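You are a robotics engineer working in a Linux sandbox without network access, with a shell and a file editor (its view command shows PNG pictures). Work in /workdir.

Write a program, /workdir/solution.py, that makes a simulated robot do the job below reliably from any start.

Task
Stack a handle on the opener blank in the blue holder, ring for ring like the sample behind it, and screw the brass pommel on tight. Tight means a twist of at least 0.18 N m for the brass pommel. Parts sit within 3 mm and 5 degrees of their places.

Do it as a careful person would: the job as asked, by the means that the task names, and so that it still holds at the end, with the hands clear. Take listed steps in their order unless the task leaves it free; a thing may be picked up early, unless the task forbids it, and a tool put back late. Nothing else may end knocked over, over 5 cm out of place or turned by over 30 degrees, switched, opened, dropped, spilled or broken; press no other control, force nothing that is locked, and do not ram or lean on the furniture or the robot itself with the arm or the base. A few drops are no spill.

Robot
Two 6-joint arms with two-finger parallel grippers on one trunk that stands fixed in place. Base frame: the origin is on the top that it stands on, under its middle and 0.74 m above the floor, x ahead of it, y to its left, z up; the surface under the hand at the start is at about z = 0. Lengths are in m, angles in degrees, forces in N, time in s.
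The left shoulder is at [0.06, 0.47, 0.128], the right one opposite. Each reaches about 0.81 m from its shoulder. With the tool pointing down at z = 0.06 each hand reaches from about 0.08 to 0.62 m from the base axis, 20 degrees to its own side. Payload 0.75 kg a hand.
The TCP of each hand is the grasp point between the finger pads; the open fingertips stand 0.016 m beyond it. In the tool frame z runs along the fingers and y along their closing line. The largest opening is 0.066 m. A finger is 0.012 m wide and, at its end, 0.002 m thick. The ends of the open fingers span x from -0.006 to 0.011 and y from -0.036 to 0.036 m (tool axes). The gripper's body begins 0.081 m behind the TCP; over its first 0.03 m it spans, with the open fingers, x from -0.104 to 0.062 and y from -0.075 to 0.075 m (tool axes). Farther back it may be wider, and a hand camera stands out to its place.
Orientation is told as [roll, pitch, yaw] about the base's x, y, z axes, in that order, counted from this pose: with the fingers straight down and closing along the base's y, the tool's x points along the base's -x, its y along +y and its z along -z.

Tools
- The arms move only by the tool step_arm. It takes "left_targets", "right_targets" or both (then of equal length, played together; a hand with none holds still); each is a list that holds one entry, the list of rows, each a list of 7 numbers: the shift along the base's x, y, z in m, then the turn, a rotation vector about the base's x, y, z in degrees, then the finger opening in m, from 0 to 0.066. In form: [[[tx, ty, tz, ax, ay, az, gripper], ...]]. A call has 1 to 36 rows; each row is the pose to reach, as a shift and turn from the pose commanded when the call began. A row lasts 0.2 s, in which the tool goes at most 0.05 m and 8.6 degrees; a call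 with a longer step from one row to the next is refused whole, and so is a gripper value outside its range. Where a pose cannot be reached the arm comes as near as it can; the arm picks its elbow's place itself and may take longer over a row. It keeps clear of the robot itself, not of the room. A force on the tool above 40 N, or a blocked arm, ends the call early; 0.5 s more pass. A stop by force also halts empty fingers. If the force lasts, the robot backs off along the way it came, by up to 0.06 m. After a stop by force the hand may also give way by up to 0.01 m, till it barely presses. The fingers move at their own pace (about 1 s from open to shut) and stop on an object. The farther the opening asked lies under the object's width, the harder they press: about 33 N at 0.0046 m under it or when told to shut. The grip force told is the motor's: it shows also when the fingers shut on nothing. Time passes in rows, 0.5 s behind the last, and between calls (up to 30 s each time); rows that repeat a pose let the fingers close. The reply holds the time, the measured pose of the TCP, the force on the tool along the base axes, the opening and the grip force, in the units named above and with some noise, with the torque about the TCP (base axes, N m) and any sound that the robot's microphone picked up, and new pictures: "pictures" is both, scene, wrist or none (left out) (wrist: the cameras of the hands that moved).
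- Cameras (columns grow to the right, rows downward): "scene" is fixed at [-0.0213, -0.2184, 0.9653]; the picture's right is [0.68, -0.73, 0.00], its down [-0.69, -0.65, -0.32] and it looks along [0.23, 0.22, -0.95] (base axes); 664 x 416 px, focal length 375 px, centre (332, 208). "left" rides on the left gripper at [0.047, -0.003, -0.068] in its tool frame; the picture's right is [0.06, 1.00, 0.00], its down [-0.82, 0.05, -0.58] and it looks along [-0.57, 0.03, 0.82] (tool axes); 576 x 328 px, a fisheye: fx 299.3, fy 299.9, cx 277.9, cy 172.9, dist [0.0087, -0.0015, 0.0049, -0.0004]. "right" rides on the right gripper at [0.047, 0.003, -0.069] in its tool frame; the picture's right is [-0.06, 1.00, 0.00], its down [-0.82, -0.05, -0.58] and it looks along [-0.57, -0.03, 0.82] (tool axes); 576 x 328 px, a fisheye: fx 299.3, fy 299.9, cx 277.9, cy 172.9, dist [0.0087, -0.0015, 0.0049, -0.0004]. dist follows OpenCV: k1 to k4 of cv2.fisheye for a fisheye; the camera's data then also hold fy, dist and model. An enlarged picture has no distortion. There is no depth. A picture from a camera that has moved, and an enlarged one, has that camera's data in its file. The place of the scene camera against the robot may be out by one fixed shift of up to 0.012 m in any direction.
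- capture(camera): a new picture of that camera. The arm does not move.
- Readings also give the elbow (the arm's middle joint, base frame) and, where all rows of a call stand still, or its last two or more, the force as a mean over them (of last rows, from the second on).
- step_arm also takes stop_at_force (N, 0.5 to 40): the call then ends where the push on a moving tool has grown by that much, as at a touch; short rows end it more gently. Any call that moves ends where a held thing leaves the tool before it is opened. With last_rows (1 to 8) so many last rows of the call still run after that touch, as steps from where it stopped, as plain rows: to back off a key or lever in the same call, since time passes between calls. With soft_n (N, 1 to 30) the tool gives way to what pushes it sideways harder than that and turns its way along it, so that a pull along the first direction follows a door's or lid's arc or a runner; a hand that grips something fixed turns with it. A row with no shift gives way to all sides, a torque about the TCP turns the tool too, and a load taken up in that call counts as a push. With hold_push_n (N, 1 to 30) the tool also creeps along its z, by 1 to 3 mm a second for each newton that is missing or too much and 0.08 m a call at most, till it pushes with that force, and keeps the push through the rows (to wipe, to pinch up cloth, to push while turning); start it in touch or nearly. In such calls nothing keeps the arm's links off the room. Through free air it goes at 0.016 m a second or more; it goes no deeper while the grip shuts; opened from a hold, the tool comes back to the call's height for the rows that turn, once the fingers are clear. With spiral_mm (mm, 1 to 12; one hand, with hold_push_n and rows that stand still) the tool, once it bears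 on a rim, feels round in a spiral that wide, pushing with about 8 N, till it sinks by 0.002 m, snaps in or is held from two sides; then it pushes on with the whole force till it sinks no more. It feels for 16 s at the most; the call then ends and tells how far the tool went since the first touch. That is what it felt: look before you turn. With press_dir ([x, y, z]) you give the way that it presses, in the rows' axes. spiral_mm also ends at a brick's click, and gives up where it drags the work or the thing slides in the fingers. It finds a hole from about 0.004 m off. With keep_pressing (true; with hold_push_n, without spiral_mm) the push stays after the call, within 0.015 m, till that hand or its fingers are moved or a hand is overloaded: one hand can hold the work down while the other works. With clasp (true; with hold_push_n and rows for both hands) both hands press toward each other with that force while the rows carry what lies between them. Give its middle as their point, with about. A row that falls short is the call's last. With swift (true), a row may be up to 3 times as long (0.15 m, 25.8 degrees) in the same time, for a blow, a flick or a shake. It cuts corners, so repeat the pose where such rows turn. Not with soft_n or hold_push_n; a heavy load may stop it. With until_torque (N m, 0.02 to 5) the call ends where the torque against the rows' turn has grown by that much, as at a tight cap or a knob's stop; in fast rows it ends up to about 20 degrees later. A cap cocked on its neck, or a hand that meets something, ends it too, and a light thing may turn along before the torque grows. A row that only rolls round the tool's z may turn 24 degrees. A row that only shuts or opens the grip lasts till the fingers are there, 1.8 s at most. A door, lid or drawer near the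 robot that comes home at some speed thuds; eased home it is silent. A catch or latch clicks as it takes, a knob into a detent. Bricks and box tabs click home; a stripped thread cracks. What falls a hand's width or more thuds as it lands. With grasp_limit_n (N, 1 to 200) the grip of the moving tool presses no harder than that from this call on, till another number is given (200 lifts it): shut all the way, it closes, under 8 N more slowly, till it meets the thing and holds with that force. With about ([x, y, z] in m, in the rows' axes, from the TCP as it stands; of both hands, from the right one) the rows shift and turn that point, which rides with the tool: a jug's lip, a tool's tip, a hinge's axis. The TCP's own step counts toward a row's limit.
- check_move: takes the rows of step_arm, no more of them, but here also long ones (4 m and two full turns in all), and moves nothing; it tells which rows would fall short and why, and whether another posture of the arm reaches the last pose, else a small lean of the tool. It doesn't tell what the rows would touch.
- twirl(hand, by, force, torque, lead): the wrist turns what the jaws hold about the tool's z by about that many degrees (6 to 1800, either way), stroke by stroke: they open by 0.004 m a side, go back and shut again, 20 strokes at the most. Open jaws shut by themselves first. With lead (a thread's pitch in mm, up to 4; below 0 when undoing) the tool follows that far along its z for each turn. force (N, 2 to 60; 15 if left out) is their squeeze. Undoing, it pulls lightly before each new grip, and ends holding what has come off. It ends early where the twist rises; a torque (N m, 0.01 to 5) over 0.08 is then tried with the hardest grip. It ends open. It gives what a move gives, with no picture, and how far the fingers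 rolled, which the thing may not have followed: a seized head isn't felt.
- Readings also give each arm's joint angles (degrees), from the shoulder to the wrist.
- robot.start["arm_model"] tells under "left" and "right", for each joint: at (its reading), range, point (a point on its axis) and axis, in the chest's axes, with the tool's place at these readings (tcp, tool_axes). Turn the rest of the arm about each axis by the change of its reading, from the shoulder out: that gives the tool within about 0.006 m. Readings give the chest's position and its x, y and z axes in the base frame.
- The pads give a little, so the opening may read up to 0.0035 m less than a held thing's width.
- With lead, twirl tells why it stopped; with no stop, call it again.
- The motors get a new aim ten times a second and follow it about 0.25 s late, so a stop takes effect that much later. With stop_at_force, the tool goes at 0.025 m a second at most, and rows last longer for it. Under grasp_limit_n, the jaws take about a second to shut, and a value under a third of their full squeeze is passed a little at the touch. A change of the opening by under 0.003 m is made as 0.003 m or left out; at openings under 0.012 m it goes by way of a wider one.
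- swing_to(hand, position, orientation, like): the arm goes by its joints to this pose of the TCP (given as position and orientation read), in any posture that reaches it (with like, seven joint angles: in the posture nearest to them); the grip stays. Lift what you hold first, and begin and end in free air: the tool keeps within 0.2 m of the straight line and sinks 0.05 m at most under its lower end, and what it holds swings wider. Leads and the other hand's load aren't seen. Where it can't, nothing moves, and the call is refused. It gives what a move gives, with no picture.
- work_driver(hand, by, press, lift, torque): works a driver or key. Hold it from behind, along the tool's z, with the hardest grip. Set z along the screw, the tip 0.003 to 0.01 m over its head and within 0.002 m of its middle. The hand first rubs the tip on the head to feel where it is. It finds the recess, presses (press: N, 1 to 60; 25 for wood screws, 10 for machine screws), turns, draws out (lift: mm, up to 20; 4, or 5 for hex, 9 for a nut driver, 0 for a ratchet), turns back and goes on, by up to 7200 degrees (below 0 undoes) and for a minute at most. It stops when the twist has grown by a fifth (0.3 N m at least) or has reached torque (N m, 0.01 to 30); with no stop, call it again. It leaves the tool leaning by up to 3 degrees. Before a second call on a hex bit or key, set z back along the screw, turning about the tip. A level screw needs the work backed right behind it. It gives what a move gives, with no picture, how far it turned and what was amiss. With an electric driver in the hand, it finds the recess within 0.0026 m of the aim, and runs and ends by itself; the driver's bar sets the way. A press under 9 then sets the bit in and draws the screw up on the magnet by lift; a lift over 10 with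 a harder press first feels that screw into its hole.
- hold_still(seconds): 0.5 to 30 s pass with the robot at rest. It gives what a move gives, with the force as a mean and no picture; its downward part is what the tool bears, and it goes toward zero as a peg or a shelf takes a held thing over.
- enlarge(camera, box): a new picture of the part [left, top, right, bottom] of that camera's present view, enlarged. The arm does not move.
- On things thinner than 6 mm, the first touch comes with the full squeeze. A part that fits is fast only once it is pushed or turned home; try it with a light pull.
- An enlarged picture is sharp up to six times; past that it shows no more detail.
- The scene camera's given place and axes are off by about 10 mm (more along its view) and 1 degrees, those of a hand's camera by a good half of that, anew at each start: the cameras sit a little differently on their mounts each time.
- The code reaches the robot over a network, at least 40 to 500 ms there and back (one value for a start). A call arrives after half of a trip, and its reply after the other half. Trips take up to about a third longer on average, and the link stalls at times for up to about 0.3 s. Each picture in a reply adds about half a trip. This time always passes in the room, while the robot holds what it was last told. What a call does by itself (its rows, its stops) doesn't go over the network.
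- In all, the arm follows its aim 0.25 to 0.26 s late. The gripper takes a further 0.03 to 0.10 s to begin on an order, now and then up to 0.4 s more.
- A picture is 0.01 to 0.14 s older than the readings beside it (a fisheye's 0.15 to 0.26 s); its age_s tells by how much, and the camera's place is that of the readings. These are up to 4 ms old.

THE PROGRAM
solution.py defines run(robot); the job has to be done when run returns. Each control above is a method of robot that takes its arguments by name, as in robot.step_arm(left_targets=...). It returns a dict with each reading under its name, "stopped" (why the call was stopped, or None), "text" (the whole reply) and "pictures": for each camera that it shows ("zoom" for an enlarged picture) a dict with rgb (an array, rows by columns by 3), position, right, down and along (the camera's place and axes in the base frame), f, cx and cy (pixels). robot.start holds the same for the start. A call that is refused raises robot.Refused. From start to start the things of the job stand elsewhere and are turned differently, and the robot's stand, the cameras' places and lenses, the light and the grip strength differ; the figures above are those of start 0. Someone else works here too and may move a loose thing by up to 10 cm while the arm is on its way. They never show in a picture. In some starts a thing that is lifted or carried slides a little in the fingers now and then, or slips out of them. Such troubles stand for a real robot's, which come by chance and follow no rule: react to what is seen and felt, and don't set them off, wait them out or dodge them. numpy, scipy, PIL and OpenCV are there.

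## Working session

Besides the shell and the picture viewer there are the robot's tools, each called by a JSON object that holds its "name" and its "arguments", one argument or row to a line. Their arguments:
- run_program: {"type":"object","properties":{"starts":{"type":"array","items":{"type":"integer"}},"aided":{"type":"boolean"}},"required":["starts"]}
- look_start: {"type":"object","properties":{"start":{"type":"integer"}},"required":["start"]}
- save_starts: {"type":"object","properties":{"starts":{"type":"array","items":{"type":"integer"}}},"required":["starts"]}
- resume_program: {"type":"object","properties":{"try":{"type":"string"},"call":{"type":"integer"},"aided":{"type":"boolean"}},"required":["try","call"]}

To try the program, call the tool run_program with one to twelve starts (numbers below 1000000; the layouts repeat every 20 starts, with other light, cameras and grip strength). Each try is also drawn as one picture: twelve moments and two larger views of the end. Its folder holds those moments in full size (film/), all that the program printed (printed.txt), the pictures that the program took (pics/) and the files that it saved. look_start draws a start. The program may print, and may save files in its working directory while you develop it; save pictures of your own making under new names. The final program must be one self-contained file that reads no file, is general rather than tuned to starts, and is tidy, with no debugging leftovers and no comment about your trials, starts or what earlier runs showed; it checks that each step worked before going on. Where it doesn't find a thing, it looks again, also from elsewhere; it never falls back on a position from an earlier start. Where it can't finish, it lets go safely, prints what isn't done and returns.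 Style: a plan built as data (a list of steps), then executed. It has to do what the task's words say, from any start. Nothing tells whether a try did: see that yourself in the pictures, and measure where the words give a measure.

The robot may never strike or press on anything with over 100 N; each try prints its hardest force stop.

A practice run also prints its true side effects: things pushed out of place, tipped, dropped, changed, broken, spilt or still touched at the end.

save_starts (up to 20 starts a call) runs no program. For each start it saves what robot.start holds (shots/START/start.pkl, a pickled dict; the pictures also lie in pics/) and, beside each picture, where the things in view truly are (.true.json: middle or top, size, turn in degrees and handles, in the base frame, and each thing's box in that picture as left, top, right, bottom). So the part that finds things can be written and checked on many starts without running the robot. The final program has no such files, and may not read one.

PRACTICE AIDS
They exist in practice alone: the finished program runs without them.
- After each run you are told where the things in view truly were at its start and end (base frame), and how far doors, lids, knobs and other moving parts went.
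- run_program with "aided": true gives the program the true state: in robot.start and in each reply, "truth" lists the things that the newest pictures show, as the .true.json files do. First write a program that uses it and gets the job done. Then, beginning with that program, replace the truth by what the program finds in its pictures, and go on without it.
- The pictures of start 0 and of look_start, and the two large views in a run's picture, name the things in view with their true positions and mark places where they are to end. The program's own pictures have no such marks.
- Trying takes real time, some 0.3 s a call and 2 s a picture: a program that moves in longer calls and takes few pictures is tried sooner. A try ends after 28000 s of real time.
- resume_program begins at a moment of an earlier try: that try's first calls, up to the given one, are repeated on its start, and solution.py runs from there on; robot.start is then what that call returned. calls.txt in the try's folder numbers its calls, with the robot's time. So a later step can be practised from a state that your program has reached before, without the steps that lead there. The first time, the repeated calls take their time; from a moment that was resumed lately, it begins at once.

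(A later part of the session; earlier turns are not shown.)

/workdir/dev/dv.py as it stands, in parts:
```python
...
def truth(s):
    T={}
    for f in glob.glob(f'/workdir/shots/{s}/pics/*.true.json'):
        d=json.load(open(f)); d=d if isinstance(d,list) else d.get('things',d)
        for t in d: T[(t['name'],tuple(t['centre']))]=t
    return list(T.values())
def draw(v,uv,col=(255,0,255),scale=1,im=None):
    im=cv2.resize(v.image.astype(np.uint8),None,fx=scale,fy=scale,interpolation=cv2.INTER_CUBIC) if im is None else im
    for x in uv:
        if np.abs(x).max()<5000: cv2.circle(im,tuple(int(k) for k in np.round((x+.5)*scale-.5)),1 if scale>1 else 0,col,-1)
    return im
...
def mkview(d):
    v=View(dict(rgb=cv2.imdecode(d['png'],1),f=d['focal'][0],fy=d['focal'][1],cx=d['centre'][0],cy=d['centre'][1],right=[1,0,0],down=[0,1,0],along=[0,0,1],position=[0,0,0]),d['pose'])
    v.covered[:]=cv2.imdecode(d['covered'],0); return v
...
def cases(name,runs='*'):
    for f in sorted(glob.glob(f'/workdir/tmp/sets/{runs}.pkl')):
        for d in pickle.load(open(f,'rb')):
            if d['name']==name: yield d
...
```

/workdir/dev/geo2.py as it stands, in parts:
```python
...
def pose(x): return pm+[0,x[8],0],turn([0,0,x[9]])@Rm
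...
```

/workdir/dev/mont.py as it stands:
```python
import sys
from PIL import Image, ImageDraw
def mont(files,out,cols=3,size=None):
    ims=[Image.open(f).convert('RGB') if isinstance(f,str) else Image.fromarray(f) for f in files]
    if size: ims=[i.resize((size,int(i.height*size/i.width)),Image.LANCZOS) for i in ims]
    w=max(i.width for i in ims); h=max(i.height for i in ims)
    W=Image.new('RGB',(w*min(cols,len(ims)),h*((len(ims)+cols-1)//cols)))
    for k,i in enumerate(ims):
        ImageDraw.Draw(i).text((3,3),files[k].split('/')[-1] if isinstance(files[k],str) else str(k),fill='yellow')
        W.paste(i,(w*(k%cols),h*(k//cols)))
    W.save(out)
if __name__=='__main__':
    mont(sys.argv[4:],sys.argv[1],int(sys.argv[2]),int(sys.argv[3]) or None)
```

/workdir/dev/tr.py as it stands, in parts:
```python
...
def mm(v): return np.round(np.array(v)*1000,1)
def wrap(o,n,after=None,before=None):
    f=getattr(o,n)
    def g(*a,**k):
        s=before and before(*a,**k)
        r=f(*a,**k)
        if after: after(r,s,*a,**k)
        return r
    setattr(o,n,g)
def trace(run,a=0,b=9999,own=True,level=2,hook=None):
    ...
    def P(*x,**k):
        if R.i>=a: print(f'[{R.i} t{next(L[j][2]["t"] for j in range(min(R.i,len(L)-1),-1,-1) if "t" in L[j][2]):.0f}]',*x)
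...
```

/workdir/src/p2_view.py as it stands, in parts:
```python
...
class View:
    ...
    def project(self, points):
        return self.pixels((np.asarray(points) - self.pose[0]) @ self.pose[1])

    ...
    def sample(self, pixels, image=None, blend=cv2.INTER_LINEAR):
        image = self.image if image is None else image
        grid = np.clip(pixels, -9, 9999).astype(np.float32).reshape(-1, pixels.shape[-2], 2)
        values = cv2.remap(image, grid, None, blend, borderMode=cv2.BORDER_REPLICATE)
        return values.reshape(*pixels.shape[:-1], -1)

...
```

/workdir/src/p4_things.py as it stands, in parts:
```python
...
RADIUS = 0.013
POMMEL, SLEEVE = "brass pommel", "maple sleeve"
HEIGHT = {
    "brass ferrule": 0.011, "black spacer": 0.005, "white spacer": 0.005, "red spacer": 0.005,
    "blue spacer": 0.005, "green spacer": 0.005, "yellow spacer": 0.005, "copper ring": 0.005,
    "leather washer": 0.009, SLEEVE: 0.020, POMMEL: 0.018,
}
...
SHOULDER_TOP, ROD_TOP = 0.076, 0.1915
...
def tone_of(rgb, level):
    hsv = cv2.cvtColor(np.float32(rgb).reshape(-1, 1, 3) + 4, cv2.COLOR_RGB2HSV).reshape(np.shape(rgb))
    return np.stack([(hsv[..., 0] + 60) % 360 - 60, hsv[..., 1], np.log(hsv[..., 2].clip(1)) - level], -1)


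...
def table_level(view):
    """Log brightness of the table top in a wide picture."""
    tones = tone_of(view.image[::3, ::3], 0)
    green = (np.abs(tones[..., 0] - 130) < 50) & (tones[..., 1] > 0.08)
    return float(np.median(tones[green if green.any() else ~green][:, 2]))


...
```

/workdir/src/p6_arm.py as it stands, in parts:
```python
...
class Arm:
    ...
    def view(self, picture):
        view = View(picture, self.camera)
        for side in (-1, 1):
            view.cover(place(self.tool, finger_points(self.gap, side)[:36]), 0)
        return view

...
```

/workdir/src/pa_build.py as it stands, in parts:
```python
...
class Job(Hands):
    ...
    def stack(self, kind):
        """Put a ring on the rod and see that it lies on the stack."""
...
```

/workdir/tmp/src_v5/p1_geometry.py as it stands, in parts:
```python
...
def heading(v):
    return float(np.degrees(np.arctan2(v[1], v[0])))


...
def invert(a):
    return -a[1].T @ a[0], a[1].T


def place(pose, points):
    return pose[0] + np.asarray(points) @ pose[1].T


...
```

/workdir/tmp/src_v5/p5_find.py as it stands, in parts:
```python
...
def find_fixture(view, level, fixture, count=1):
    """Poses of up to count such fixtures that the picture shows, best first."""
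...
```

```bash
cd /workdir/dev; cat tr.py lg.py pv.py dv.py d1.py; cat ../runs/030_start50/printed.txt | cut -c1-220 | head -50; tail -5 ../runs/030_start50/calls.txt
```

```text
"""tr.py RUN from to : replay the run's own solution with a trace"""
from dv import *
import types,io,contextlib
def module(run,own=True):
    d=sorted(glob.glob(f'/workdir/runs/{run}*/log.pkl'),key=len)[0][:-8]
    src=open(d+'/solution.py').read() if own else ''.join(open(f).read() for f in sorted(glob.glob('/workdir/src/p*.py')))
    if 'import pickle as _pk' in src: src=src[:src.index('import pickle as _pk')]
    src=src.replace("    job = Job(robot)","    global job; job = Job(robot)")
    M=types.ModuleType('m'); sys.modules['m']=M; exec(compile(src,d+'/solution.py','exec'),M.__dict__); return M
def mm(v): return np.round(np.array(v)*1000,1)
def wrap(o,n,after=None,before=None):
    f=getattr(o,n)
    def g(*a,**k):
        s=before and before(*a,**k)
        r=f(*a,**k)
        if after: after(r,s,*a,**k)
        return r
    setattr(o,n,g)
def trace(run,a=0,b=9999,own=True,level=2,hook=None):
    M=module(run,own); L=load(run); R=Replay(L[:b+1])
    def P(*x,**k):
        if R.i>=a: print(f'[{R.i} t{next(L[j][2]["t"] for j in range(min(R.i,len(L)-1),-1,-1) if "t" in L[j][2]):.0f}]',*x)
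    M.print=lambda *x:P('!!',*x); M.P=P; M.R=R
    if level>1: wrap(M.Arm,'play',lambda r,s,arm,path,*x,**k:P(' play',arm.side[0],len(path),'err',mm(arm.tool[0]-arm.linkage.forward(path[-1])[0]),'dq',np.degrees(arm.q-path[-1]).round(2),'move',np.degrees(path[-1]-s).round(2)),lambda arm,*x,**k:arm.q)
    wrap(M.Arm,'settle',lambda r,s,arm,goal,pt,*x:P('settle',r,mm(arm.miss(goal,pt))))
    wrap(M.Job,'inspect',lambda r,s,J,arm,p:P('inspect',arm.side[0],r.kind,mm(r.pose[0]),'tilt %.0f'%degrees_between(r.axis,UP),'drift',mm(arm.drift)))
    wrap(M.Job,'pick',None,lambda J,g,*x:P('PICK',g.arm.side[0],g.part.kind,mm(g.part.pose[0]),'cost %.2f'%g.cost,'tilt %.0f'%degrees_between(-g.pose[1][:,2],UP),'mid',mm(place(invert(g.pose),g.part.pose[0])),'tilts',getattr(g,'tilts',x)))
    wrap(M.Job,'measure_load',lambda r,s,J,arm,v:P('load',mm(arm.load.pose[0]),arm.load.axis.round(2),'was',mm(s.pose[0]),s.axis.round(2)),lambda J,arm,v:arm.load)
    wrap(M.Job,'measure_tip',lambda r,s,J,*x:P('tip',mm(J.rod_end(x[0]) if hasattr(J,'rod_end') else J.bench.tip)))
    wrap(M.Job,'set_down',None,lambda J,arm,*x:P('SET DOWN',arm.side))
    wrap(M.Job,'search',None,lambda J,*x,**k:P('SEARCH',x,k))
    if hasattr(M.Job,'look_closer'): wrap(M.Job,'look_closer',None,lambda J,*x,**k:P('CLOSER',mm(x[0]),x[1]))
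    if hook: hook(M,P)
    try: M.run(R)
    except End as e: print('End',e)
    return M,L
if __name__=='__main__':
    A=sys.argv[2:]; trace(sys.argv[1],int(A[0]) if A else 0,int(A[1]) if A[1:] else 9999,level=int(A[2]) if A[2:] else 2)
from dv import *
L=load(sys.argv[1]); a=int(sys.argv[2]); b=int(sys.argv[3]) if len(sys.argv)>3 else 9999; side='left'
for i,(n,k,r) in enumerate(L):
    for h in('left','right'):
        if h+'_targets' in k or k.get('hand')==h: side=h
    if not a<=i<=b: continue
    if 't' not in r or side+'_position' not in r: print(i,n,str(r.get('refused',''))); continue
    rows=k.get(side+'_targets',[[]])[0]
    print(i,n[:5],side[0],'%.1f'%r['t'],len(rows),np.round(np.array(r[side+'_position'])*1000,1),np.round(r[side+'_orientation']).astype(int),'F',np.round(r[side+'_contact_force']).astype(int),'gap %.1f g%.0f'%(r[side+'_finger_gap']*1000,r[side+'_gripper_force']),r['stopped'] or '',[x for x in r['text'].split('\n') if 'sound' in x.lower() or 'heard' in x.lower()])
"""pv.py RUN:i,j,k ... : raw pictures by call number"""
from dv import *
ims=[]
for arg in sys.argv[1:]:
    run,idx=arg.split(':'); L=load(run)
    for i in map(int,idx.split(',')):
        for c,p in (L[i][2].get('pictures') or {}).items():
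            im=p['rgb'].copy(); cv2.putText(im,f'{run[4:]} {i}',(5,25),0,.8,(255,0,255),2); ims.append(im)
mont(ims,'/workdir/tmp/m.png',4 if len(ims)>6 else 3,450 if len(ims)>6 else 560)
import sys,pickle,glob,json,time
sys.path.insert(0,'/workdir/dev')
from mont import mont
for f in sorted(glob.glob('/workdir/src/p*.py')): exec(compile(open(f).read(),f,'exec'))
np.set_printoptions(precision=4,suppress=True,linewidth=220)
def load(run):
    log=pickle.load(open(sorted(glob.glob(f'/workdir/runs/{run}*/log.pkl'),key=len)[0],'rb'))
    for n,k,r in log:
        for p in (r.get('pictures') or {}).values():
            if 'png' in p: p['rgb']=cv2.imdecode(p.pop('png'),1)
    return log
class End(BaseException): pass
class Replay:
    class Refused(Exception): pass
    def __init__(s,log): s.log=log; s.start=log[0][2]; s.i=0
    def __getattr__(s,n):
        def f(**k):
            s.i+=1
            if s.i>=len(s.log) or s.log[s.i][0]!=n: raise End(f'{s.i} {n}')
            if 'refused' in s.log[s.i][2]: raise s.Refused(s.log[s.i][2]['refused'])
            return s.log[s.i][2]
        return f
def pics(log): return [(i,c,p) for i,(n,k,r) in enumerate(log) for c,p in (r.get('pictures') or {}).items()]
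def start(s): return pickle.load(open(f'/workdir/shots/{s}/start.pkl','rb'))
def truth(s):
    T={}
    for f in glob.glob(f'/workdir/shots/{s}/pics/*.true.json'):
        d=json.load(open(f)); d=d if isinstance(d,list) else d.get('things',d)
        for t in d: T[(t['name'],tuple(t['centre']))]=t
    return list(T.values())
def draw(v,uv,col=(255,0,255),scale=1,im=None):
    im=cv2.resize(v.image.astype(np.uint8),None,fx=scale,fy=scale,interpolation=cv2.INTER_CUBIC) if im is None else im
    for x in uv:
        if np.abs(x).max()<5000: cv2.circle(im,tuple(int(k) for k in np.round((x+.5)*scale-.5)),1 if scale>1 else 0,col,-1)
    return im
def crop(im,uv,pad=20,size=500):
    c=(uv.min(0)+uv.max(0))/2; h=(uv.max(0)-uv.min(0)).max()/2+pad; k=size/2/h
    M=np.array([[k,0,size/2-k*c[0]],[0,k,size/2-k*c[1]]]); return cv2.warpAffine(im,M,(size,size),flags=cv2.INTER_CUBIC),uv*k+M[:,2]
def show(v,outline,pose,size=500,pad=20,col=(255,0,255)):
    uv=v.trace(outline,pose)[1]; ins=uv[((uv>0)&(uv<v.size)).all(1)]
    im,_=crop(v.image.astype(np.uint8),ins,pad,size); c=(ins.min(0)+ins.max(0))/2; k=size/2/((ins.max(0)-ins.min(0)).max()/2+pad)
    for x in (uv-c)*k+size/2:
        if np.abs(x).max()<5000: cv2.circle(im,tuple(int(round(t)) for t in x),1,col,-1)
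    return im
def fitdims(D,model,x,sig,reaches=(6,6,4,4,3,3,2,2,2)):
    """D: list of [view,pose,spread,arg]; model(x,eye,arg)->outline ; joint refinement"""
    x=np.array(x,float); x0=x.copy(); P0=[d[1] for d in D]; n=len(x)
    for reach in reaches:
        rows=[];rhs=[];W=[]
        for k,(v,pose,sp,arg) in enumerate(D):
            ol=lambda e,x=x:model(x,e,arg); off,uv,nr=v.trace(ol,pose); d,w=v.edges(uv,nr,reach)
            J=np.zeros((len(d),n+6*len(D))); g=((v.project(pose[0]+off+1e-5*np.eye(3)[:,None])-uv)*nr).sum(2).T/1e-5
            J[:,n+6*k:n+6*k+6]=np.c_[g,np.cross(off,g)]
            for i in range(n):
                for e in (1e-7,-1e-7):
                    o2=v.trace(lambda ey:model(x+np.eye(n)[i]*e,ey,arg),pose)[0]
                    if len(o2)==len(off): J[:,i]=((o2-off)*g).sum(1)/e; break
            rows.append(J);rhs.append(d);W.append(w)
        J=np.vstack(rows);d=np.concatenate(rhs);w=np.concatenate(W)
        S=np.diag(1/np.concatenate([np.ones(n)*sig]+[dd[2] for dd in D])**2); e0=np.concatenate([x0-x]+[difference(p,dd[1]) for p,dd in zip(P0,D)]); t=np.zeros(J.shape[1])
        for _ in range(5):
            r=d-J@t; ww=w/(1+(3*r/reach)**2)**2; H=J.T@(J*ww[:,None])+S; t=np.linalg.solve(H,J.T@(ww*d)+S@e0)
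        x=x+t[:n]
        for k,dd in enumerate(D): dd[1]=nudged(dd[1],t[n+6*k:n+6*k+6])
    print('dims',x*1000,'\n  sd',np.sqrt(np.diag(np.linalg.inv(H)))[:n]*1000,'med',np.median(np.abs(r[w>0])))
    return x
def mkview(d):
    v=View(dict(rgb=cv2.imdecode(d['png'],1),f=d['focal'][0],fy=d['focal'][1],cx=d['centre'][0],cy=d['centre'][1],right=[1,0,0],down=[0,1,0],along=[0,0,1],position=[0,0,0]),d['pose'])
    v.covered[:]=cv2.imdecode(d['covered'],0); return v
def mkbench(d):
    b=Bench([np.array([.06,.47,.128]),np.array([.06,-.47,.128])]); b.boards=list(d['boards']); b.holder=d['holder']; b.sample=d['sample']; b.stacked=list(d['stacked']); b.parts=[Part(k,p,dict(x)) for k,p,x in d['parts']]; return b
def cases(name,runs='*'):
    for f in sorted(glob.glob(f'/workdir/tmp/sets/{runs}.pkl')):
        for d in pickle.load(open(f,'rb')):
            if d['name']==name: yield d
def mm(v): return np.round(np.array(v)*1000,1)
from dv import *
GOOD=('brass ferrule','black spacer','red spacer','white spacer','leather washer','leather washer','copper ring',SLEEVE,'copper ring','leather washer','leather washer','white spacer','blue spacer','black spacer',POMMEL)
ims=[]
for d in cases('handle','0[23][09]*'):
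    v=mkview(d['view']); pose=d['pose']
    R=[read_stack(v,table_level(v)+s,pose) for s in (0,-.15,.15,.3)]
    print(len(ims),d['run'],d['i'],' '.join('%.0f%s'%(r[0],'' if r[1]==GOOD else 'X') for r in R),'lvl %.2f'%table_level(v))
    eye=place(invert(pose),v.pose[0]); a,z=np.meshgrid(np.arctan2(eye[1],eye[0])+np.linspace(-1.4,1.4,60),np.linspace(.205,.07,400))
    ims.append(v.sample(v.project(place(pose,np.stack([RADIUS*np.cos(a),RADIUS*np.sin(a),z],-1)))).astype(np.uint8).copy())
    cv2.putText(ims[-1],str(len(ims)-1),(2,14),0,.5,(255,0,255),1)
while len(ims)%25: ims.append(0*ims[0])
cv2.imwrite('/workdir/tmp/m.png',np.vstack([np.hstack([np.pad(i,((3,3),(4,4),(0,0))) for i in ims[k:k+25]]) for k in range(0,len(ims),25)])[...,::-1])
start the pommel on the rod: the brass pommel can't be reached as it lies
start the pommel on the rod: stopped in row 8 (left hand): the force on the tool passed its limit at 44 N (the readings are from after the stop); the commanded pose is now the measured one
start the pommel on the rod: stopped in row 8 (left hand): the force on the tool passed its limit at 48 N (the readings are from after the stop); the commanded pose is now the measured one
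start the pommel on the rod: stopped in row 8 (left hand): the force on the tool passed its limit at 49 N (the readings are from after the stop); the commanded pose is now the measured one
start the pommel on the rod: stopped in row 8 (left hand): the force on the tool passed its limit at 47 N (the readings are from after the stop); the commanded pose is now the measured one
start the pommel on the rod: stopped in row 8 (left hand): the force on the tool passed its limit at 47 N (the readings are from after the stop); the commanded pose is now the measured one
start the pommel on the rod: stopped in row 8 (left hand): the force on the tool passed its limit at 48 N (the readings are from after the stop); the commanded pose is now the measured one
start the pommel on the rod: stopped in row 8 (left hand): the force on the tool passed its limit at 49 N (the readings are from after the stop); the commanded pose is now the measured one
start the pommel on the rod: stopped in row 9 (left hand): the force on the tool passed its limit at 50 N (the readings are from after the stop); the commanded pose is now the measured one
start the pommel on the rod: stopped in row 9 (left hand): the force on the tool passed its limit at 44 N (the readings are from after the stop); the commanded pose is now the measured one
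start the pommel on the rod: stopped in row 8 (left hand): the force on the tool passed its limit at 45 N (the readings are from after the stop); the commanded pose is now the measured one
start the pommel on the rod: stopped in row 9 (left hand): the force on the tool passed its limit at 50 N (the readings are from after the stop); the commanded pose is now the measured one
start the pommel on the rod: stopped in row 9 (left hand): the force on the tool passed its limit at 48 N (the readings are from after the stop); the commanded pose is now the measured one
start the pommel on the rod: stopped in row 9 (left hand): the force on the tool passed its limit at 48 N (the readings are from after the stop); the commanded pose is now the measured one
start the pommel on the rod: stopped in row 8 (left hand): the force on the tool passed its limit at 50 N (the readings are from after the stop); the commanded pose is now the measured one
start the pommel on the rod: stopped in row 8 (left hand): the force on the tool passed its limit at 47 N (the readings are from after the stop); the commanded pose is now the measured one
start the pommel on the rod: stopped in row 9 (left hand): the force on the tool passed its limit at 47 N (the readings are from after the stop); the commanded pose is now the measured one
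start the pommel on the rod: stopped in row 9 (left hand): the force on the tool passed its limit at 48 N (the readings are from after the stop); the commanded pose is now the measured one
start the pommel on the rod: stopped in row 9 (left hand): the force on the tool passed its limit at 49 N (the readings are from after the stop); the commanded pose is now the measured one
start the pommel on the rod: stopped in row 9 (left hand): the force on the tool passed its limit at 47 N (the readings are from after the stop); the commanded pose is now the measured one
clear the hands: stopped in row 8 (left hand): the force on the tool passed its limit at 49 N (the readings are from after the stop); the commanded pose is now the measured one
clear the hands: stopped in row 9 (left hand): the force on the tool passed its limit at 47 N (the readings are from after the stop); the commanded pose is now the measured one
clear the hands: stopped in row 8 (left hand): the force on the tool passed its limit at 48 N (the readings are from after the stop); the commanded pose is now the measured one
Not done: start the pommel on the rod; screw the pommel down; tighten the pommel; leave the handle upright; compare the handle with the sample; clear the hands
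379 582.6 s swing_to
380 584.0 s step_arm
381 585.7 s step_arm
382 587.8 s step_arm
383 588.7 s swing_to
```

```bash
cd /workdir/dev; export OMP_NUM_THREADS=1; time python tr.py 030_start50 268 302 2>&1 | cut -c1-230; python lg.py 030_start50 283 302 | cut -c1-200
```

```text
[268 t413]  play l 13 err [-0.4  0.5 -1. ] dq [-0.18  0.1   0.09  0.38 -0.02 -0.51] move [-67.85  10.65  41.99  -1.51 -73.31   1.21]
[269 t413] inspect l black spacer [173.5 184.8  19.5] tilt 0 drift [2.7 0.8 0.3]
[270 t416]  play l 10 err [ 0.2 -0.9  0. ] dq [-0.29  0.2  -0.3   0.57  0.09 -0.59] move [ 11.88   3.78  -3.99 -22.87   8.52  63.69]
[271 t416] inspect l black spacer [173.5 184.8  19.5] tilt 0 drift [ 4.   0.8 -0.1]
[272 t418]  play l 6 err [-0.1 -0.3 -0.4] dq [-0.06  0.13 -0.07  0.05  0.    0.07] move [-1.45  6.11  1.19 -3.95 -7.21  3.43]
[272 t418] settle True [-0.1 -0.2 -0.4]
[273 t419]  play l 1 err [-0.2 -0.3 -0.6] dq [-0.1   0.17 -0.09  0.14  0.   -0.1 ] move [ 0.06  0.2   0.21 -0.36 -0.42  0.3 ]
[275 t422]  play l 5 err [ 0.8 -0.5 -0.7] dq [-0.04  0.18 -0.05  0.19 -0.27 -0.36] move [ 0.   -4.6  -2.39  3.88  6.36 -4.84]
[276 t426]  play l 13 err [0.4 1.8 6.3] dq [ 0.16 -0.76 -0.01 -0.21  0.12  0.09] move [-23.18  19.32 -57.74  28.54  31.32 -79.69]
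[277 t426] load [ 4.   0.5 10.4] [-0.34 -0.01 -0.94] was [ 3.4  0.  10.3] [-0.34 -0.   -0.94]
[277 t426] tip [147.6   0.5 192.1]
[278 t428]  play l 5 err [-1.  -0.3 -0.6] dq [-0.04  0.03  0.06 -0.22 -0.1   0.14] move [-0.21 -0.92  4.68 -0.4  -2.97 -0.34]
[279 t429]  play l 1 err [-0.1 -0.2  0.1] dq [-0.05 -0.03  0.05  0.08 -0.11 -0.16] move [ 0.04  0.   -0.12  0.22  0.17 -0.14]
[279 t429] settle True [-0.1 -0.2  0.1]
[280 t430]  play l 5 err [ 0.2 -0.4 -1.3] dq [ 0.01 -0.02  0.31  0.02 -0.49  0.04] move [ 0.05  0.13  1.82 -0.   -1.9  -0.04]
[281 t430] load [ 4.1  0.5 10.1] [-0.34 -0.01 -0.94] was [ 4.   0.5 10.4] [-0.34 -0.01 -0.94]
[282 t432]  play l 3 err [-0.7  0.7 -0.7] dq [-0.03  0.06 -0.02 -0.11  0.29  0.  ] move [-0.01 -0.06 -0.02  0.    0.08 -0.  ]
[285 t434]  play l 4 err [-0.3  0.2 -0.3] dq [-0.11 -0.1   0.22  0.18 -0.21 -0.13] move [-1.56 -6.59  6.41  0.53  0.33 -1.67]
[285 t434] PICK l brass pommel [ 82.5 327.2   9. ] cost 1.15 tilt 0 mid [1.5 0.  9. ] tilts [0]
[286 t438]  play l 11 err [-0.2 -0.9 -0.7] dq [-0.21  0.42 -0.08  0.06 -0.26 -0.39] move [  2.06 -35.46  63.23  -6.29  -9.06  32.19]
[287 t438] inspect l brass pommel [ 81.2 324.4   9.8] tilt 30 drift [ 0.   0.  -0.1]
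[287 t438] !! start the pommel on the rod: the brass pommel can't be reached as it lies
[287 t438] PICK l brass pommel [ 81.2 324.4   9.8] cost 3.85 tilt 17 mid [ 4.  0. 14.] tilts (0, -20, -40, -55, 20, 26, 32, 38, 45, 54, 63, 130, -130)
[288 t442]  play l 7 err [-0.1 -0.5  0.2] dq [-0.09  0.3  -0.23 -0.    0.21 -0.01] move [ 19.11  12.09  -7.29 -12.67   8.1   -3.29]
[289 t442] inspect l brass pommel [ 81.6 325.9  10.1] tilt 27 drift [ 0.   0.  -0.1]
[290 t446]  play l 7 err [ 0.2 -0.5 -0.4] dq [ 0.07  0.49 -0.31 -0.04  0.28  0.12] move [-21.3   17.1  -11.81  14.1   10.53 -17.12]
[291 t446] inspect l brass pommel [ 81.1 326.7  11.3] tilt 22 drift [ 0.   0.  -0.1]
[292 t450]  play l 8 err [-1.1 -0.8 -0.3] dq [-0.42  0.37 -0.27 -0.03  0.19 -0.26] move [ 3.88  4.59  4.11 -2.8  -5.5   7.26]
[292 t450] settle True [-1.1 -0.8 -0.2]
[293 t451]  play l 1 err [ 0.3 -0.  -0.2] dq [ 0.16  0.19 -0.11 -0.05  0.1   0.43] move [ 0.41  0.    0.36  0.02 -0.66  0.27]
[295 t453]  play l 5 err [ 0.3  0.  -0.5] dq [ 0.02  0.26 -0.08  0.08  0.04 -0.13] move [ 0.   -5.31 -1.65  0.05  6.96 -0.17]
[295 t453] SET DOWN left
[296 t456]  play l 8 err [ 0.1 -0.6  0.6] dq [-0.12  0.28 -0.38  0.09  0.56  0.09] move [ 32.    36.23 -44.16   1.27  29.99   1.41]
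[297 t457]  play l 5 err [-0.8 -0.8 12.2] dq [-0.09 -1.51 -0.05 -0.18  1.52 -0.21] move [ 0.12  2.61  0.59 -0.09 -3.66 -0.09]
[299 t460] !! start the pommel on the rod: stopped in row 8 (left hand): the force on the tool passed its limit at 44 N (the readings are from after the stop); the commanded pose is now the measured one
[299 t460] SET DOWN left
[300 t462]  play l 3 err [-0.2  0.1 -1.7] dq [ 0.06  0.61 -0.3  -0.12  0.38 -0.01] move [ 0.1  -1.3  -0.2   0.2   1.77  0.21]
[301 t463]  play l 5 err [-0.1  0.1 12.5] dq [-0.04 -1.46 -0.11  0.08  1.71 -0.41] move [-0.06  2.28  0.51  0.12 -3.49  0.01]
End 303 swing_to
283 step_ l 432.7 1 [144.9  -1.1 199.7] [ -2 -20 -65] F [ 0  2 -3] gap 39.8 g0  []
284 enlarge 
285 step_ l 434.4 4 [129.2  30.7 211.3] [ -2 -20 -65] F [ 2 -8  1] gap 39.8 g0  []
286 step_ l 437.5 12 [ 78.7 321.6  53. ] [ -1  -1 -93] F [ 2 -6  0] gap 42.8 g0  []
287 enlarge 
288 step_ l 441.6 8 [ 94.1 310.8  57.1] [-14  11 -66] F [-2  3 -2] gap 42.8 g0  []
289 enlarge 
290 step_ l 445.9 8 [ 79.9 295.8  49.1] [  4  28 -75] F [2 0 2] gap 42.8 g0  []
291 enlarge 
292 step_ l 449.8 8 [ 78.  313.8  18.7] [ -2  32 -78] F [ 0 -1  4] gap 42.8 g0  []
293 step_ l 450.6 1 [ 79.4 314.5  16.8] [ -2  32 -78] F [ 0 -1  3] gap 42.8 g0  []
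294 step_ l 451.6 1 [ 79.4 315.   16.7] [ -2  32 -78] F [ 1 -3  6] gap 25.0 g33  []
295 step_ l 453.2 5 [ 79.5 315.2  46.2] [ -2  32 -78] F [ 0 -1 -5] gap 25.0 g33  []
296 step_ l 455.7 9 [256.7 248.8  40.7] [ -4  55 -51] F [-6  6  0] gap 24.5 g33  []
297 step_ l 457.3 5 [255.9 248.5  28.3] [ -4  54 -50] F [-8  7 28] gap 24.5 g33  []
298 step_ l 459.5 9 [256.  248.2  28.1] [ -4  54 -50] F [ 2 -2  2] gap 24.5 g32 stopped in row 8 (left hand): the force on the tool passed its limit at 44 N (the readings are from after the stop); the
299 swing l 460.3 0 [256.  248.2  28.1] [ -4  54 -50] F [ 1 -1 -1] gap 24.5 g33  []
300 step_ l 461.7 4 [256.5 249.4  38.4] [ -4  55 -50] F [ 0  0 -5] gap 24.5 g33  []
301 step_ l 463.4 5 [256.6 249.4  28.6] [ -3  55 -50] F [-9  9 29] gap 24.5 g33  []
302 step_ l 465.5 9 [256.5 248.7  28.5] [ -3  54 -49] F [ 2 -2  2] gap 24.5 g33 stopped in row 8 (left hand): the force on the tool passed its limit at 48 N (the readings are from after the stop); the
real	0m25.684s
user	0m25.491s
sys	0m0.162s
```

```bash
cd /workdir/dev; export OMP_NUM_THREADS=1; python pv.py 030_start50:287,289,291; ls ../runs/030_start50 ../runs/030_start50/film; python - <<'E'
from dv import *
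for t in truth(10):
    if 'pommel' in t['name'] or 'board' in t['name'] or 'holder' in t['name']: print(t)
E
```

```text
../runs/030_start50:
calls.txt
film
film.png
log.pkl
pics
printed.txt
solution.py

../runs/030_start50/film:
00_0s.png
01_23s.png
02_59s.png
03_81s.png
04_106s.png
05_136s.png
06_184s.png
07_235s.png
08_295s.png
09_369s.png
10_488s.png
11_589s.png
{'name': 'brass pommel', 'centre': [0.084, 0.325, 0.013], 'size': [0.026, 0.026, 0.018], 'yaw': -160.0, 'tilt': 24, 'foot_top_z': [-0.001, 0.027], 'box': [150, -135, 181, -108]}
```

View /workdir/tmp/m.png

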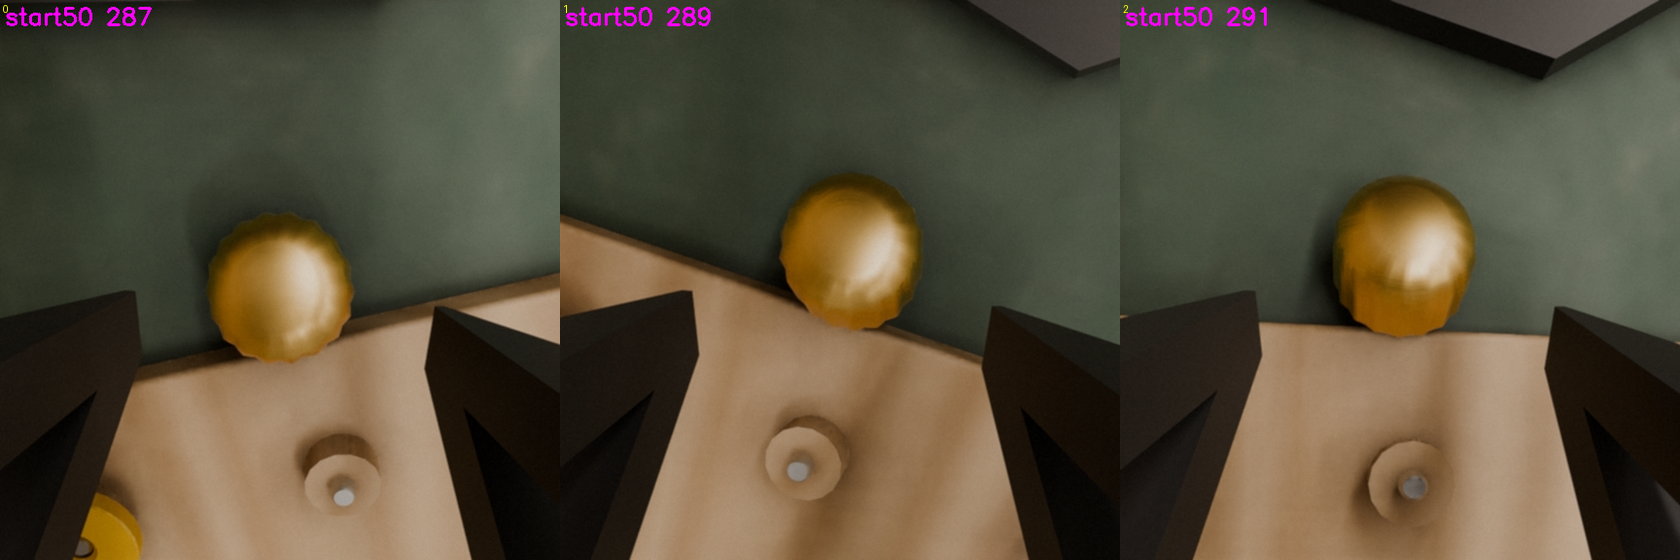

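```bash
cd /workdir/dev; export OMP_NUM_THREADS=1; cat collect.py; ls ../tmp/sets; cat > d2.py <<'E'
from dv import *
GOOD=('brass ferrule','black spacer','red spacer','white spacer','leather washer','leather washer','copper ring',SLEEVE,'copper ring','leather washer','leather washer','white spacer','blue spacer','black spacer',POMMEL)
ends=SHOULDER_TOP+np.cumsum([HEIGHT[k] for k in GOOD]); mids=ends-np.array([HEIGHT[k] for k in GOOD])/2; mids[-1]=ends[-2]+.005
for d in cases('handle'):
    v=mkview(d['view']); pose=d['pose']
    eye=place(invert(pose),v.pose[0]); a,z=np.meshgrid(np.arctan2(eye[1],eye[0])+np.linspace(-.8,.8,25),mids)
    rgb=np.median(v.sample(v.project(place(pose,np.stack([RADIUS*np.cos(a),RADIUS*np.sin(a),z],-1)))),axis=1)
    T=tone_of(v.image[::3,::3],0); g=(np.abs(T[...,0]-130)<50)&(T[...,1]>.08); tb=np.median(v.image[::3,::3][g],axis=0)
    lv=table_level(v); t=tone_of(rgb,lv)
    f=lambda x:'%3.0f %.2f %5.2f'%tuple(x)
    print(d['run'][:3],d['run'][9:].ljust(2),'%3d'%d['i'],'T',f(tone_of(tb,0)),'|W',f(t[3]),'|W',f(t[11]),'|S',f(t[7]),'|C',f(t[6]),'|L',f(t[9]))
E
python d2.py
```

```text
"""collect.py RUN... : store the inputs of the perception calls in tmp/sets/RUN.pkl"""
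from tr import *
import copy,os
os.makedirs('/workdir/tmp/sets',exist_ok=True)
def slim(v): return dict(png=cv2.imencode('.png',v.image.astype(np.uint8))[1],focal=v.focal,centre=v.centre,pose=v.pose,covered=cv2.imencode('.png',v.covered)[1])
def bench(b): return dict(boards=list(b.boards),holder=b.holder,sample=b.sample,stacked=list(b.stacked),parts=[(p.kind,p.pose,dict(p.doubt)) for p in b.parts])
for run in sys.argv[1:]:
    D=[]
    def hook(M,P):
        last={}
        wrap(M.Arm,'look',lambda r,s,arm,*x:last.update(v=slim(r),i=M.R.i))
        def rec(name,**k): D.append(dict(name=name,run=run,i=M.R.i,**k)); return D[-1]
        f0=M.Job.inspect
        def insp(J,arm,part):
            d=dict(kind=part.kind,pose=part.pose,level=arm.level,bench=bench(J.bench),drift=arm.drift,out=None)
            try: r=f0(J,arm,part); d['out']=(shifted(r.pose,arm.drift)); return r
            finally: rec('inspect',view=last['v'],**d)
        M.Job.inspect=insp
        f1=M.Job.measure_tip
        def tip(J,arm,v):
            d=dict(view=slim(v),tip=J.rod_end(arm),bench=bench(J.bench),side=arm.side,first=arm.rod_drift is None,level=arm.level,out=None)
            try: f1(J,arm,v); d['out']=J.rod_end(arm)
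            finally: rec('tip',**d)
        M.Job.measure_tip=tip
        f2=M.Job.measure_load
        def ld(J,arm,v):
            d=dict(view=slim(v),kind=arm.load.kind,pose=arm.load.pose,tool=arm.tool,level=arm.level,out=None)
            try: f2(J,arm,v); d['out']=arm.load.pose
            finally: rec('load',**d)
        M.Job.measure_load=ld
        wrap(M.Job,'note_parts',None,lambda J,arm,v,pt,sought=None:rec('note',view=slim(v),point=pt,sought=sought,level=arm.level,bench=bench(J.bench)))
        wrap(M,'tops_stack',lambda r,s,v,level,kind,top,*x:rec('tops',view=slim(v),level=level,kind=kind,top=top if isinstance(top,np.ndarray) else top.holder[0]+top.stack_top*UP+(x[0] if x else 0),out=r,stacked=list(M.job.bench.stacked),holder=M.job.bench.holder,side=not x and not isinstance(top,np.ndarray) or isinstance(top,np.ndarray) and norm(v.pose[0]-top)>.17))
        wrap(M,'read_handle',lambda r,s,v,pose:rec('handle',view=slim(v),pose=pose,out=r))
        if hasattr(M.Job,'find_pommel'): wrap(M.Job,'find_pommel',lambda r,s,J,arm:rec('pommel',view=last['v'],pose=s,out=J.pommel,level=arm.level),lambda J,arm:J.pommel)
    with contextlib.redirect_stdout(io.StringIO()): trace(run,9999,9999,level=0,hook=hook)
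    pickle.dump(D,open(f'/workdir/tmp/sets/{run}.pkl','wb')); print(run,len(D))
018_start1.pkl
018_start3.pkl
026_start20.pkl
026_start24.pkl
026_start27.pkl
026_start34.pkl
027_start2.pkl
027_start5.pkl
028_start22.pkl
028_start25.pkl
028_start26.pkl
028_start28.pkl
029_start29.pkl
029_start31.pkl
029_start32.pkl
030_start33.pkl
030_start35.pkl
030_start50.pkl
030_start51.pkl
026 20  20 T 100 0.22  4.56 |W  42 0.08  0.69 |W  39 0.09  0.68 |S  35 0.50  0.62 |C  31 0.88  0.03 |L  24 0.75 -0.13
026 20  22 T 101 0.23  4.57 |W  39 0.08  0.71 |W  39 0.09  0.70 |S  34 0.42  0.67 |C  30 0.85 -0.00 |L  24 0.75 -0.07
026 20 328 T 104 0.21  4.66 |W  16 0.20  0.73 |W  29 0.21  0.44 |S  34 0.47  0.57 |C  27 0.79 -0.05 |L  24 0.77 -0.17
026 24  19 T  93 0.26  4.36 |W  35 0.06  0.90 |W  38 0.12  0.78 |S  34 0.41  0.84 |C  28 0.90  0.29 |L  25 0.74  0.05
026 24  21 T  91 0.26  4.38 |W  34 0.06  0.91 |W  38 0.08  0.84 |S  36 0.38  0.85 |C  28 0.89  0.23 |L  24 0.75  0.21
026 24 348 T 107 0.22  4.45 |W  73 0.06  0.61 |W  67 0.07  0.61 |S  38 0.61  0.50 |C  31 0.88  0.05 |L  27 0.77 -0.26
026 27  19 T 114 0.20  4.53 |W  45 0.05  0.79 |W  41 0.07  0.77 |S  36 0.51  0.72 |C  29 0.89  0.13 |L  24 0.74 -0.11
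026 27  21 T 114 0.21  4.57 |W  47 0.05  0.80 |W  42 0.06  0.77 |S  36 0.41  0.75 |C  28 0.88  0.15 |L  25 0.74 -0.06
026 27 356 T 120 0.17  4.65 |W  20 0.25  0.44 |W  30 0.25  0.11 |S  36 0.66  0.28 |C  27 0.83 -0.10 |L  25 0.77 -0.64
026 34  19 T  87 0.26  4.80 |W  36 0.10  0.68 |W  34 0.12  0.65 |S  34 0.54  0.61 |C  27 0.85  0.11 |L  25 0.79 -0.14
026 34  21 T  87 0.26  4.72 |W  36 0.10  0.71 |W  35 0.11  0.71 |S  33 0.44  0.69 |C  28 0.88  0.10 |L  25 0.80 -0.05
026 34 374 T  86 0.25  4.73 |W  16 0.37  0.47 |W  27 0.33  0.20 |S  35 0.61  0.43 |C  25 0.82 -0.11 |L  26 0.83 -0.52
028 22  21 T 106 0.21  4.39 |W  40 0.10  0.76 |W  35 0.10  0.77 |S  34 0.51  0.70 |C  28 0.84  0.01 |L  24 0.75 -0.16
028 22  23 T 107 0.21  4.44 |W  35 0.10  0.79 |W  35 0.10  0.78 |S  34 0.45  0.74 |C  27 0.84  0.02 |L  23 0.77 -0.09
028 22 345 T 107 0.21  4.45 |W  21 0.16  0.73 |W  33 0.12  0.73 |S  32 0.53  0.62 |C  27 0.86  0.06 |L  24 0.78 -0.17
028 25  19 T  93 0.24  4.53 |W  33 0.12  0.75 |W  32 0.13  0.74 |S  34 0.49  0.70 |C  26 0.90  0.22 |L  23 0.78 -0.10
028 25  21 T  94 0.23  4.58 |W  31 0.12  0.76 |W  34 0.12  0.75 |S  32 0.44  0.72 |C  27 0.89  0.17 |L  23 0.78 -0.04
028 25 361 T  98 0.19  4.74 |W  26 0.19  0.45 |W  27 0.30  0.11 |S  35 0.60  0.28 |C  28 0.80 -0.30 |L  25 0.81 -0.70
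028 26  19 T 129 0.18  4.37 |W -12 0.02  0.75 |W  -0 0.02  0.73 |S  34 0.47  0.67 |C  26 0.76 -0.00 |L  23 0.72 -0.20
028 26  21 T 124 0.17  4.38 |W  -6 0.02  0.76 |W   7 0.02  0.75 |S  33 0.39  0.71 |C  25 0.74  0.04 |L  22 0.73 -0.12
028 26 373 T 128 0.18  4.44 |W   4 0.16  0.69 |W  24 0.09  0.56 |S  33 0.51  0.58 |C  25 0.80  0.11 |L  22 0.73 -0.22
028 28  19 T 123 0.18  4.63 |W  40 0.05  0.62 |W  36 0.05  0.61 |S  34 0.43  0.56 |C  26 0.85  0.24 |L  24 0.72 -0.14
028 28  21 T 125 0.18  4.79 |W  36 0.04  0.64 |W  36 0.05  0.62 |S  34 0.33  0.60 |C  27 0.83  0.15 |L  23 0.70 -0.07
028 28  23 T 123 0.18  4.74 |W  36 0.06  0.58 |W  42 0.06  0.57 |S  35 0.44  0.52 |C  27 0.84  0.14 |L  24 0.71 -0.24
028 28 355 T 136 0.17  4.89 |W  14 0.26  0.35 |W  30 0.23 -0.01 |S  37 0.60  0.16 |C  26 0.76 -0.18 |L  25 0.73 -0.74
029 29  20 T 136 0.21  4.52 |W  32 0.02  0.69 |W  28 0.03  0.65 |S  35 0.45  0.60 |C  25 0.68 -0.01 |L  23 0.70 -0.18
029 29  22 T 136 0.19  4.58 |W  27 0.02  0.73 |W  28 0.03  0.71 |S  35 0.36  0.68 |C  25 0.67  0.04 |L  24 0.69 -0.09
029 29  24 T 138 0.20  4.47 |W  29 0.04  0.60 |W  67 0.05  0.58 |S  35 0.49  0.51 |C  26 0.72 -0.04 |L  23 0.71 -0.39
029 29  26 T 137 0.20  4.51 |W  32 0.02  0.70 |W  42 0.03  0.71 |S  35 0.38  0.66 |C  26 0.74  0.01 |L  24 0.71 -0.13
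029 31  30 T  94 0.22  4.92 |W  27 0.10  0.59 |W  35 0.11  0.56 |S  32 0.42  0.56 |C  28 0.88  0.17 |L  24 0.76 -0.15
029 31  32 T  93 0.23  4.91 |W  28 0.10  0.63 |W  28 0.10  0.62 |S  33 0.38  0.60 |C  28 0.89  0.19 |L  23 0.76 -0.04
029 32  19 T 120 0.19  4.70 |W  64 0.03  0.65 |W  69 0.04  0.63 |S  37 0.46  0.55 |C  30 0.82 -0.01 |L  26 0.73 -0.21
029 32  21 T 120 0.20  4.69 |W  68 0.03  0.67 |W  60 0.03  0.67 |S  37 0.38  0.63 |C  30 0.83 -0.02 |L  25 0.72 -0.13
030 33  21 T 116 0.17  4.61 |W  42 0.04  0.61 |W  41 0.03  0.60 |S  35 0.37  0.58 |C  28 0.86  0.16 |L  23 0.72 -0.12
030 33  23 T 120 0.17  4.63 |W  48 0.03  0.60 |W  43 0.04  0.60 |S  34 0.33  0.57 |C  26 0.86  0.19 |L  23 0.73 -0.09
030 35  18 T 130 0.18  4.61 |W  23 0.71 -0.19 |W  21 0.61 -0.13 |S  34 0.40  0.59 |C  34 0.32  0.62 |L  22 0.71 -0.14
030 50  21 T  88 0.25  4.34 |W  36 0.10  0.85 |W  35 0.11  0.85 |S  33 0.50  0.81 |C  25 0.88  0.31 |L  23 0.80 -0.04
030 50  23 T  90 0.24  4.33 |W  36 0.11  0.81 |W  37 0.11  0.82 |S  34 0.51  0.77 |C  25 0.87  0.23 |L  24 0.81 -0.02
030 51  30 T 131 0.20  4.63 |W 188 0.04  0.67 |W 178 0.04  0.65 |S  37 0.45  0.57 |C  28 0.78  0.09 |L  25 0.72 -0.23
030 51  32 T 133 0.21  4.49 |W 187 0.04  0.71 |W 186 0.05  0.71 |S  38 0.36  0.63 |C  27 0.79  0.11 |L  24 0.73 -0.13
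030 51 364 T 136 0.22  4.61 |W   5 0.27  0.52 |W  24 0.19  0.13 |S  38 0.40  0.49 |C  28 0.70 -0.19 |L  25 0.75 -0.33
```

```bash
cd /workdir/dev; export OMP_NUM_THREADS=1; python lg.py 030_start35 14 40 | cut -c1-150; cat > d3.py <<'E'
from tr import *
ims=[]
def hook(M,P):
    def after(r,s,J,arm,view,fx,near=None):
        if fx.name!='sample': return
        P('sight',arm.side,None if r is None else (mm(r[0]),round(heading(r[1][:,0]))),'near',mm(near[0]),round(heading(near[1][:,0])),'found',[(mm(p[0]),round(heading(p[1][:,0]))) for p in s])
        im=view.image.astype(np.uint8).copy()
        if r is not None: im=draw(view,view.trace(fx.outline,r)[1],im=im)
        ims.append(im)
    wrap(M.Job,'sight',after,lambda J,arm,view,fx,near=None:M.find_fixture(view,arm.level,fx,2))
trace(sys.argv[1],0,60,level=0,hook=hook)
print([t for t in truth(int(sys.argv[1][9:])%20) if 'sample' in t['name']])
mont(ims[:6],'/workdir/tmp/m.png',3,520)
E
python d3.py 030_start35
```

```text
14 enlarge 
15 step_ r 29.3 9 [ 242.  -244.   191.4] [ 0  0 94] F [4 6 3] gap 66.0 g0  []
16 enlarge 
17 step_ r 34.9 18 [ 318.1 -143.4  232.5] [  2 -30  -2] F [-2 -6 -2] gap 66.0 g0  []
18 enlarge 
19 step_ r 41.3 25 [ 515.4 -252.7  227.5] [  0 -30 121] F [-14  -4  -4] gap 66.0 g0  []
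20 enlarge 
21 step_ r 43.6 6 [ 502.2 -258.9  225.4] [  0 -30 116] F [13  4  4] gap 66.0 g0  []
22 enlarge 
23 step_ r 45.9 6 [ 513.5 -253.   227.3] [ -1 -30 122] F [-8 -3 -2] gap 66.0 g0  []
24 enlarge 
25 step_ r 48.0 5 [ 503.  -259.7  226.8] [  0 -30 116] F [14  4  4] gap 66.0 g0  []
26 enlarge 
27 step_ r 50.1 5 [ 513.7 -254.1  227.1] [ -1 -30 121] F [-14  -5  -6] gap 66.0 g0  []
28 enlarge 
29 step_ r 52.2 5 [ 504.1 -259.7  225.4] [  0 -30 116] F [14  3  4] gap 66.0 g0  []
30 enlarge 
31 step_ r 57.1 19 [ 280.  -470.1  307.2] [0 0 0] F [5 0 4] gap 66.0 g0  []
[18 t35] sight right (array([ 424.9, -127.6,    0. ]), 178) near [ 454. -152.    0.] 0 found [(array([ 426., -132.,    0.]), 180)]
[20 t41] sight right None near [ 424.9 -127.6    0. ] 178 found []
[22 t44] sight right None near [ 424.9 -127.6    0. ] 178 found []
[22 t44] !! read the sample: the sample can't be read
[24 t46] sight right None near [ 424.9 -127.6    0. ] 178 found []
[26 t48] sight right None near [ 424.9 -127.6    0. ] 178 found []
[26 t48] !! read the sample: the sample can't be read
[28 t50] sight right None near [ 424.9 -127.6    0. ] 178 found []
[30 t52] sight right None near [ 424.9 -127.6    0. ] 178 found []
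[30 t52] !! read the sample: the sample can't be read
[31 t57] !! Not done: read the sample; stack the rings; screw the pommel on
[]
```

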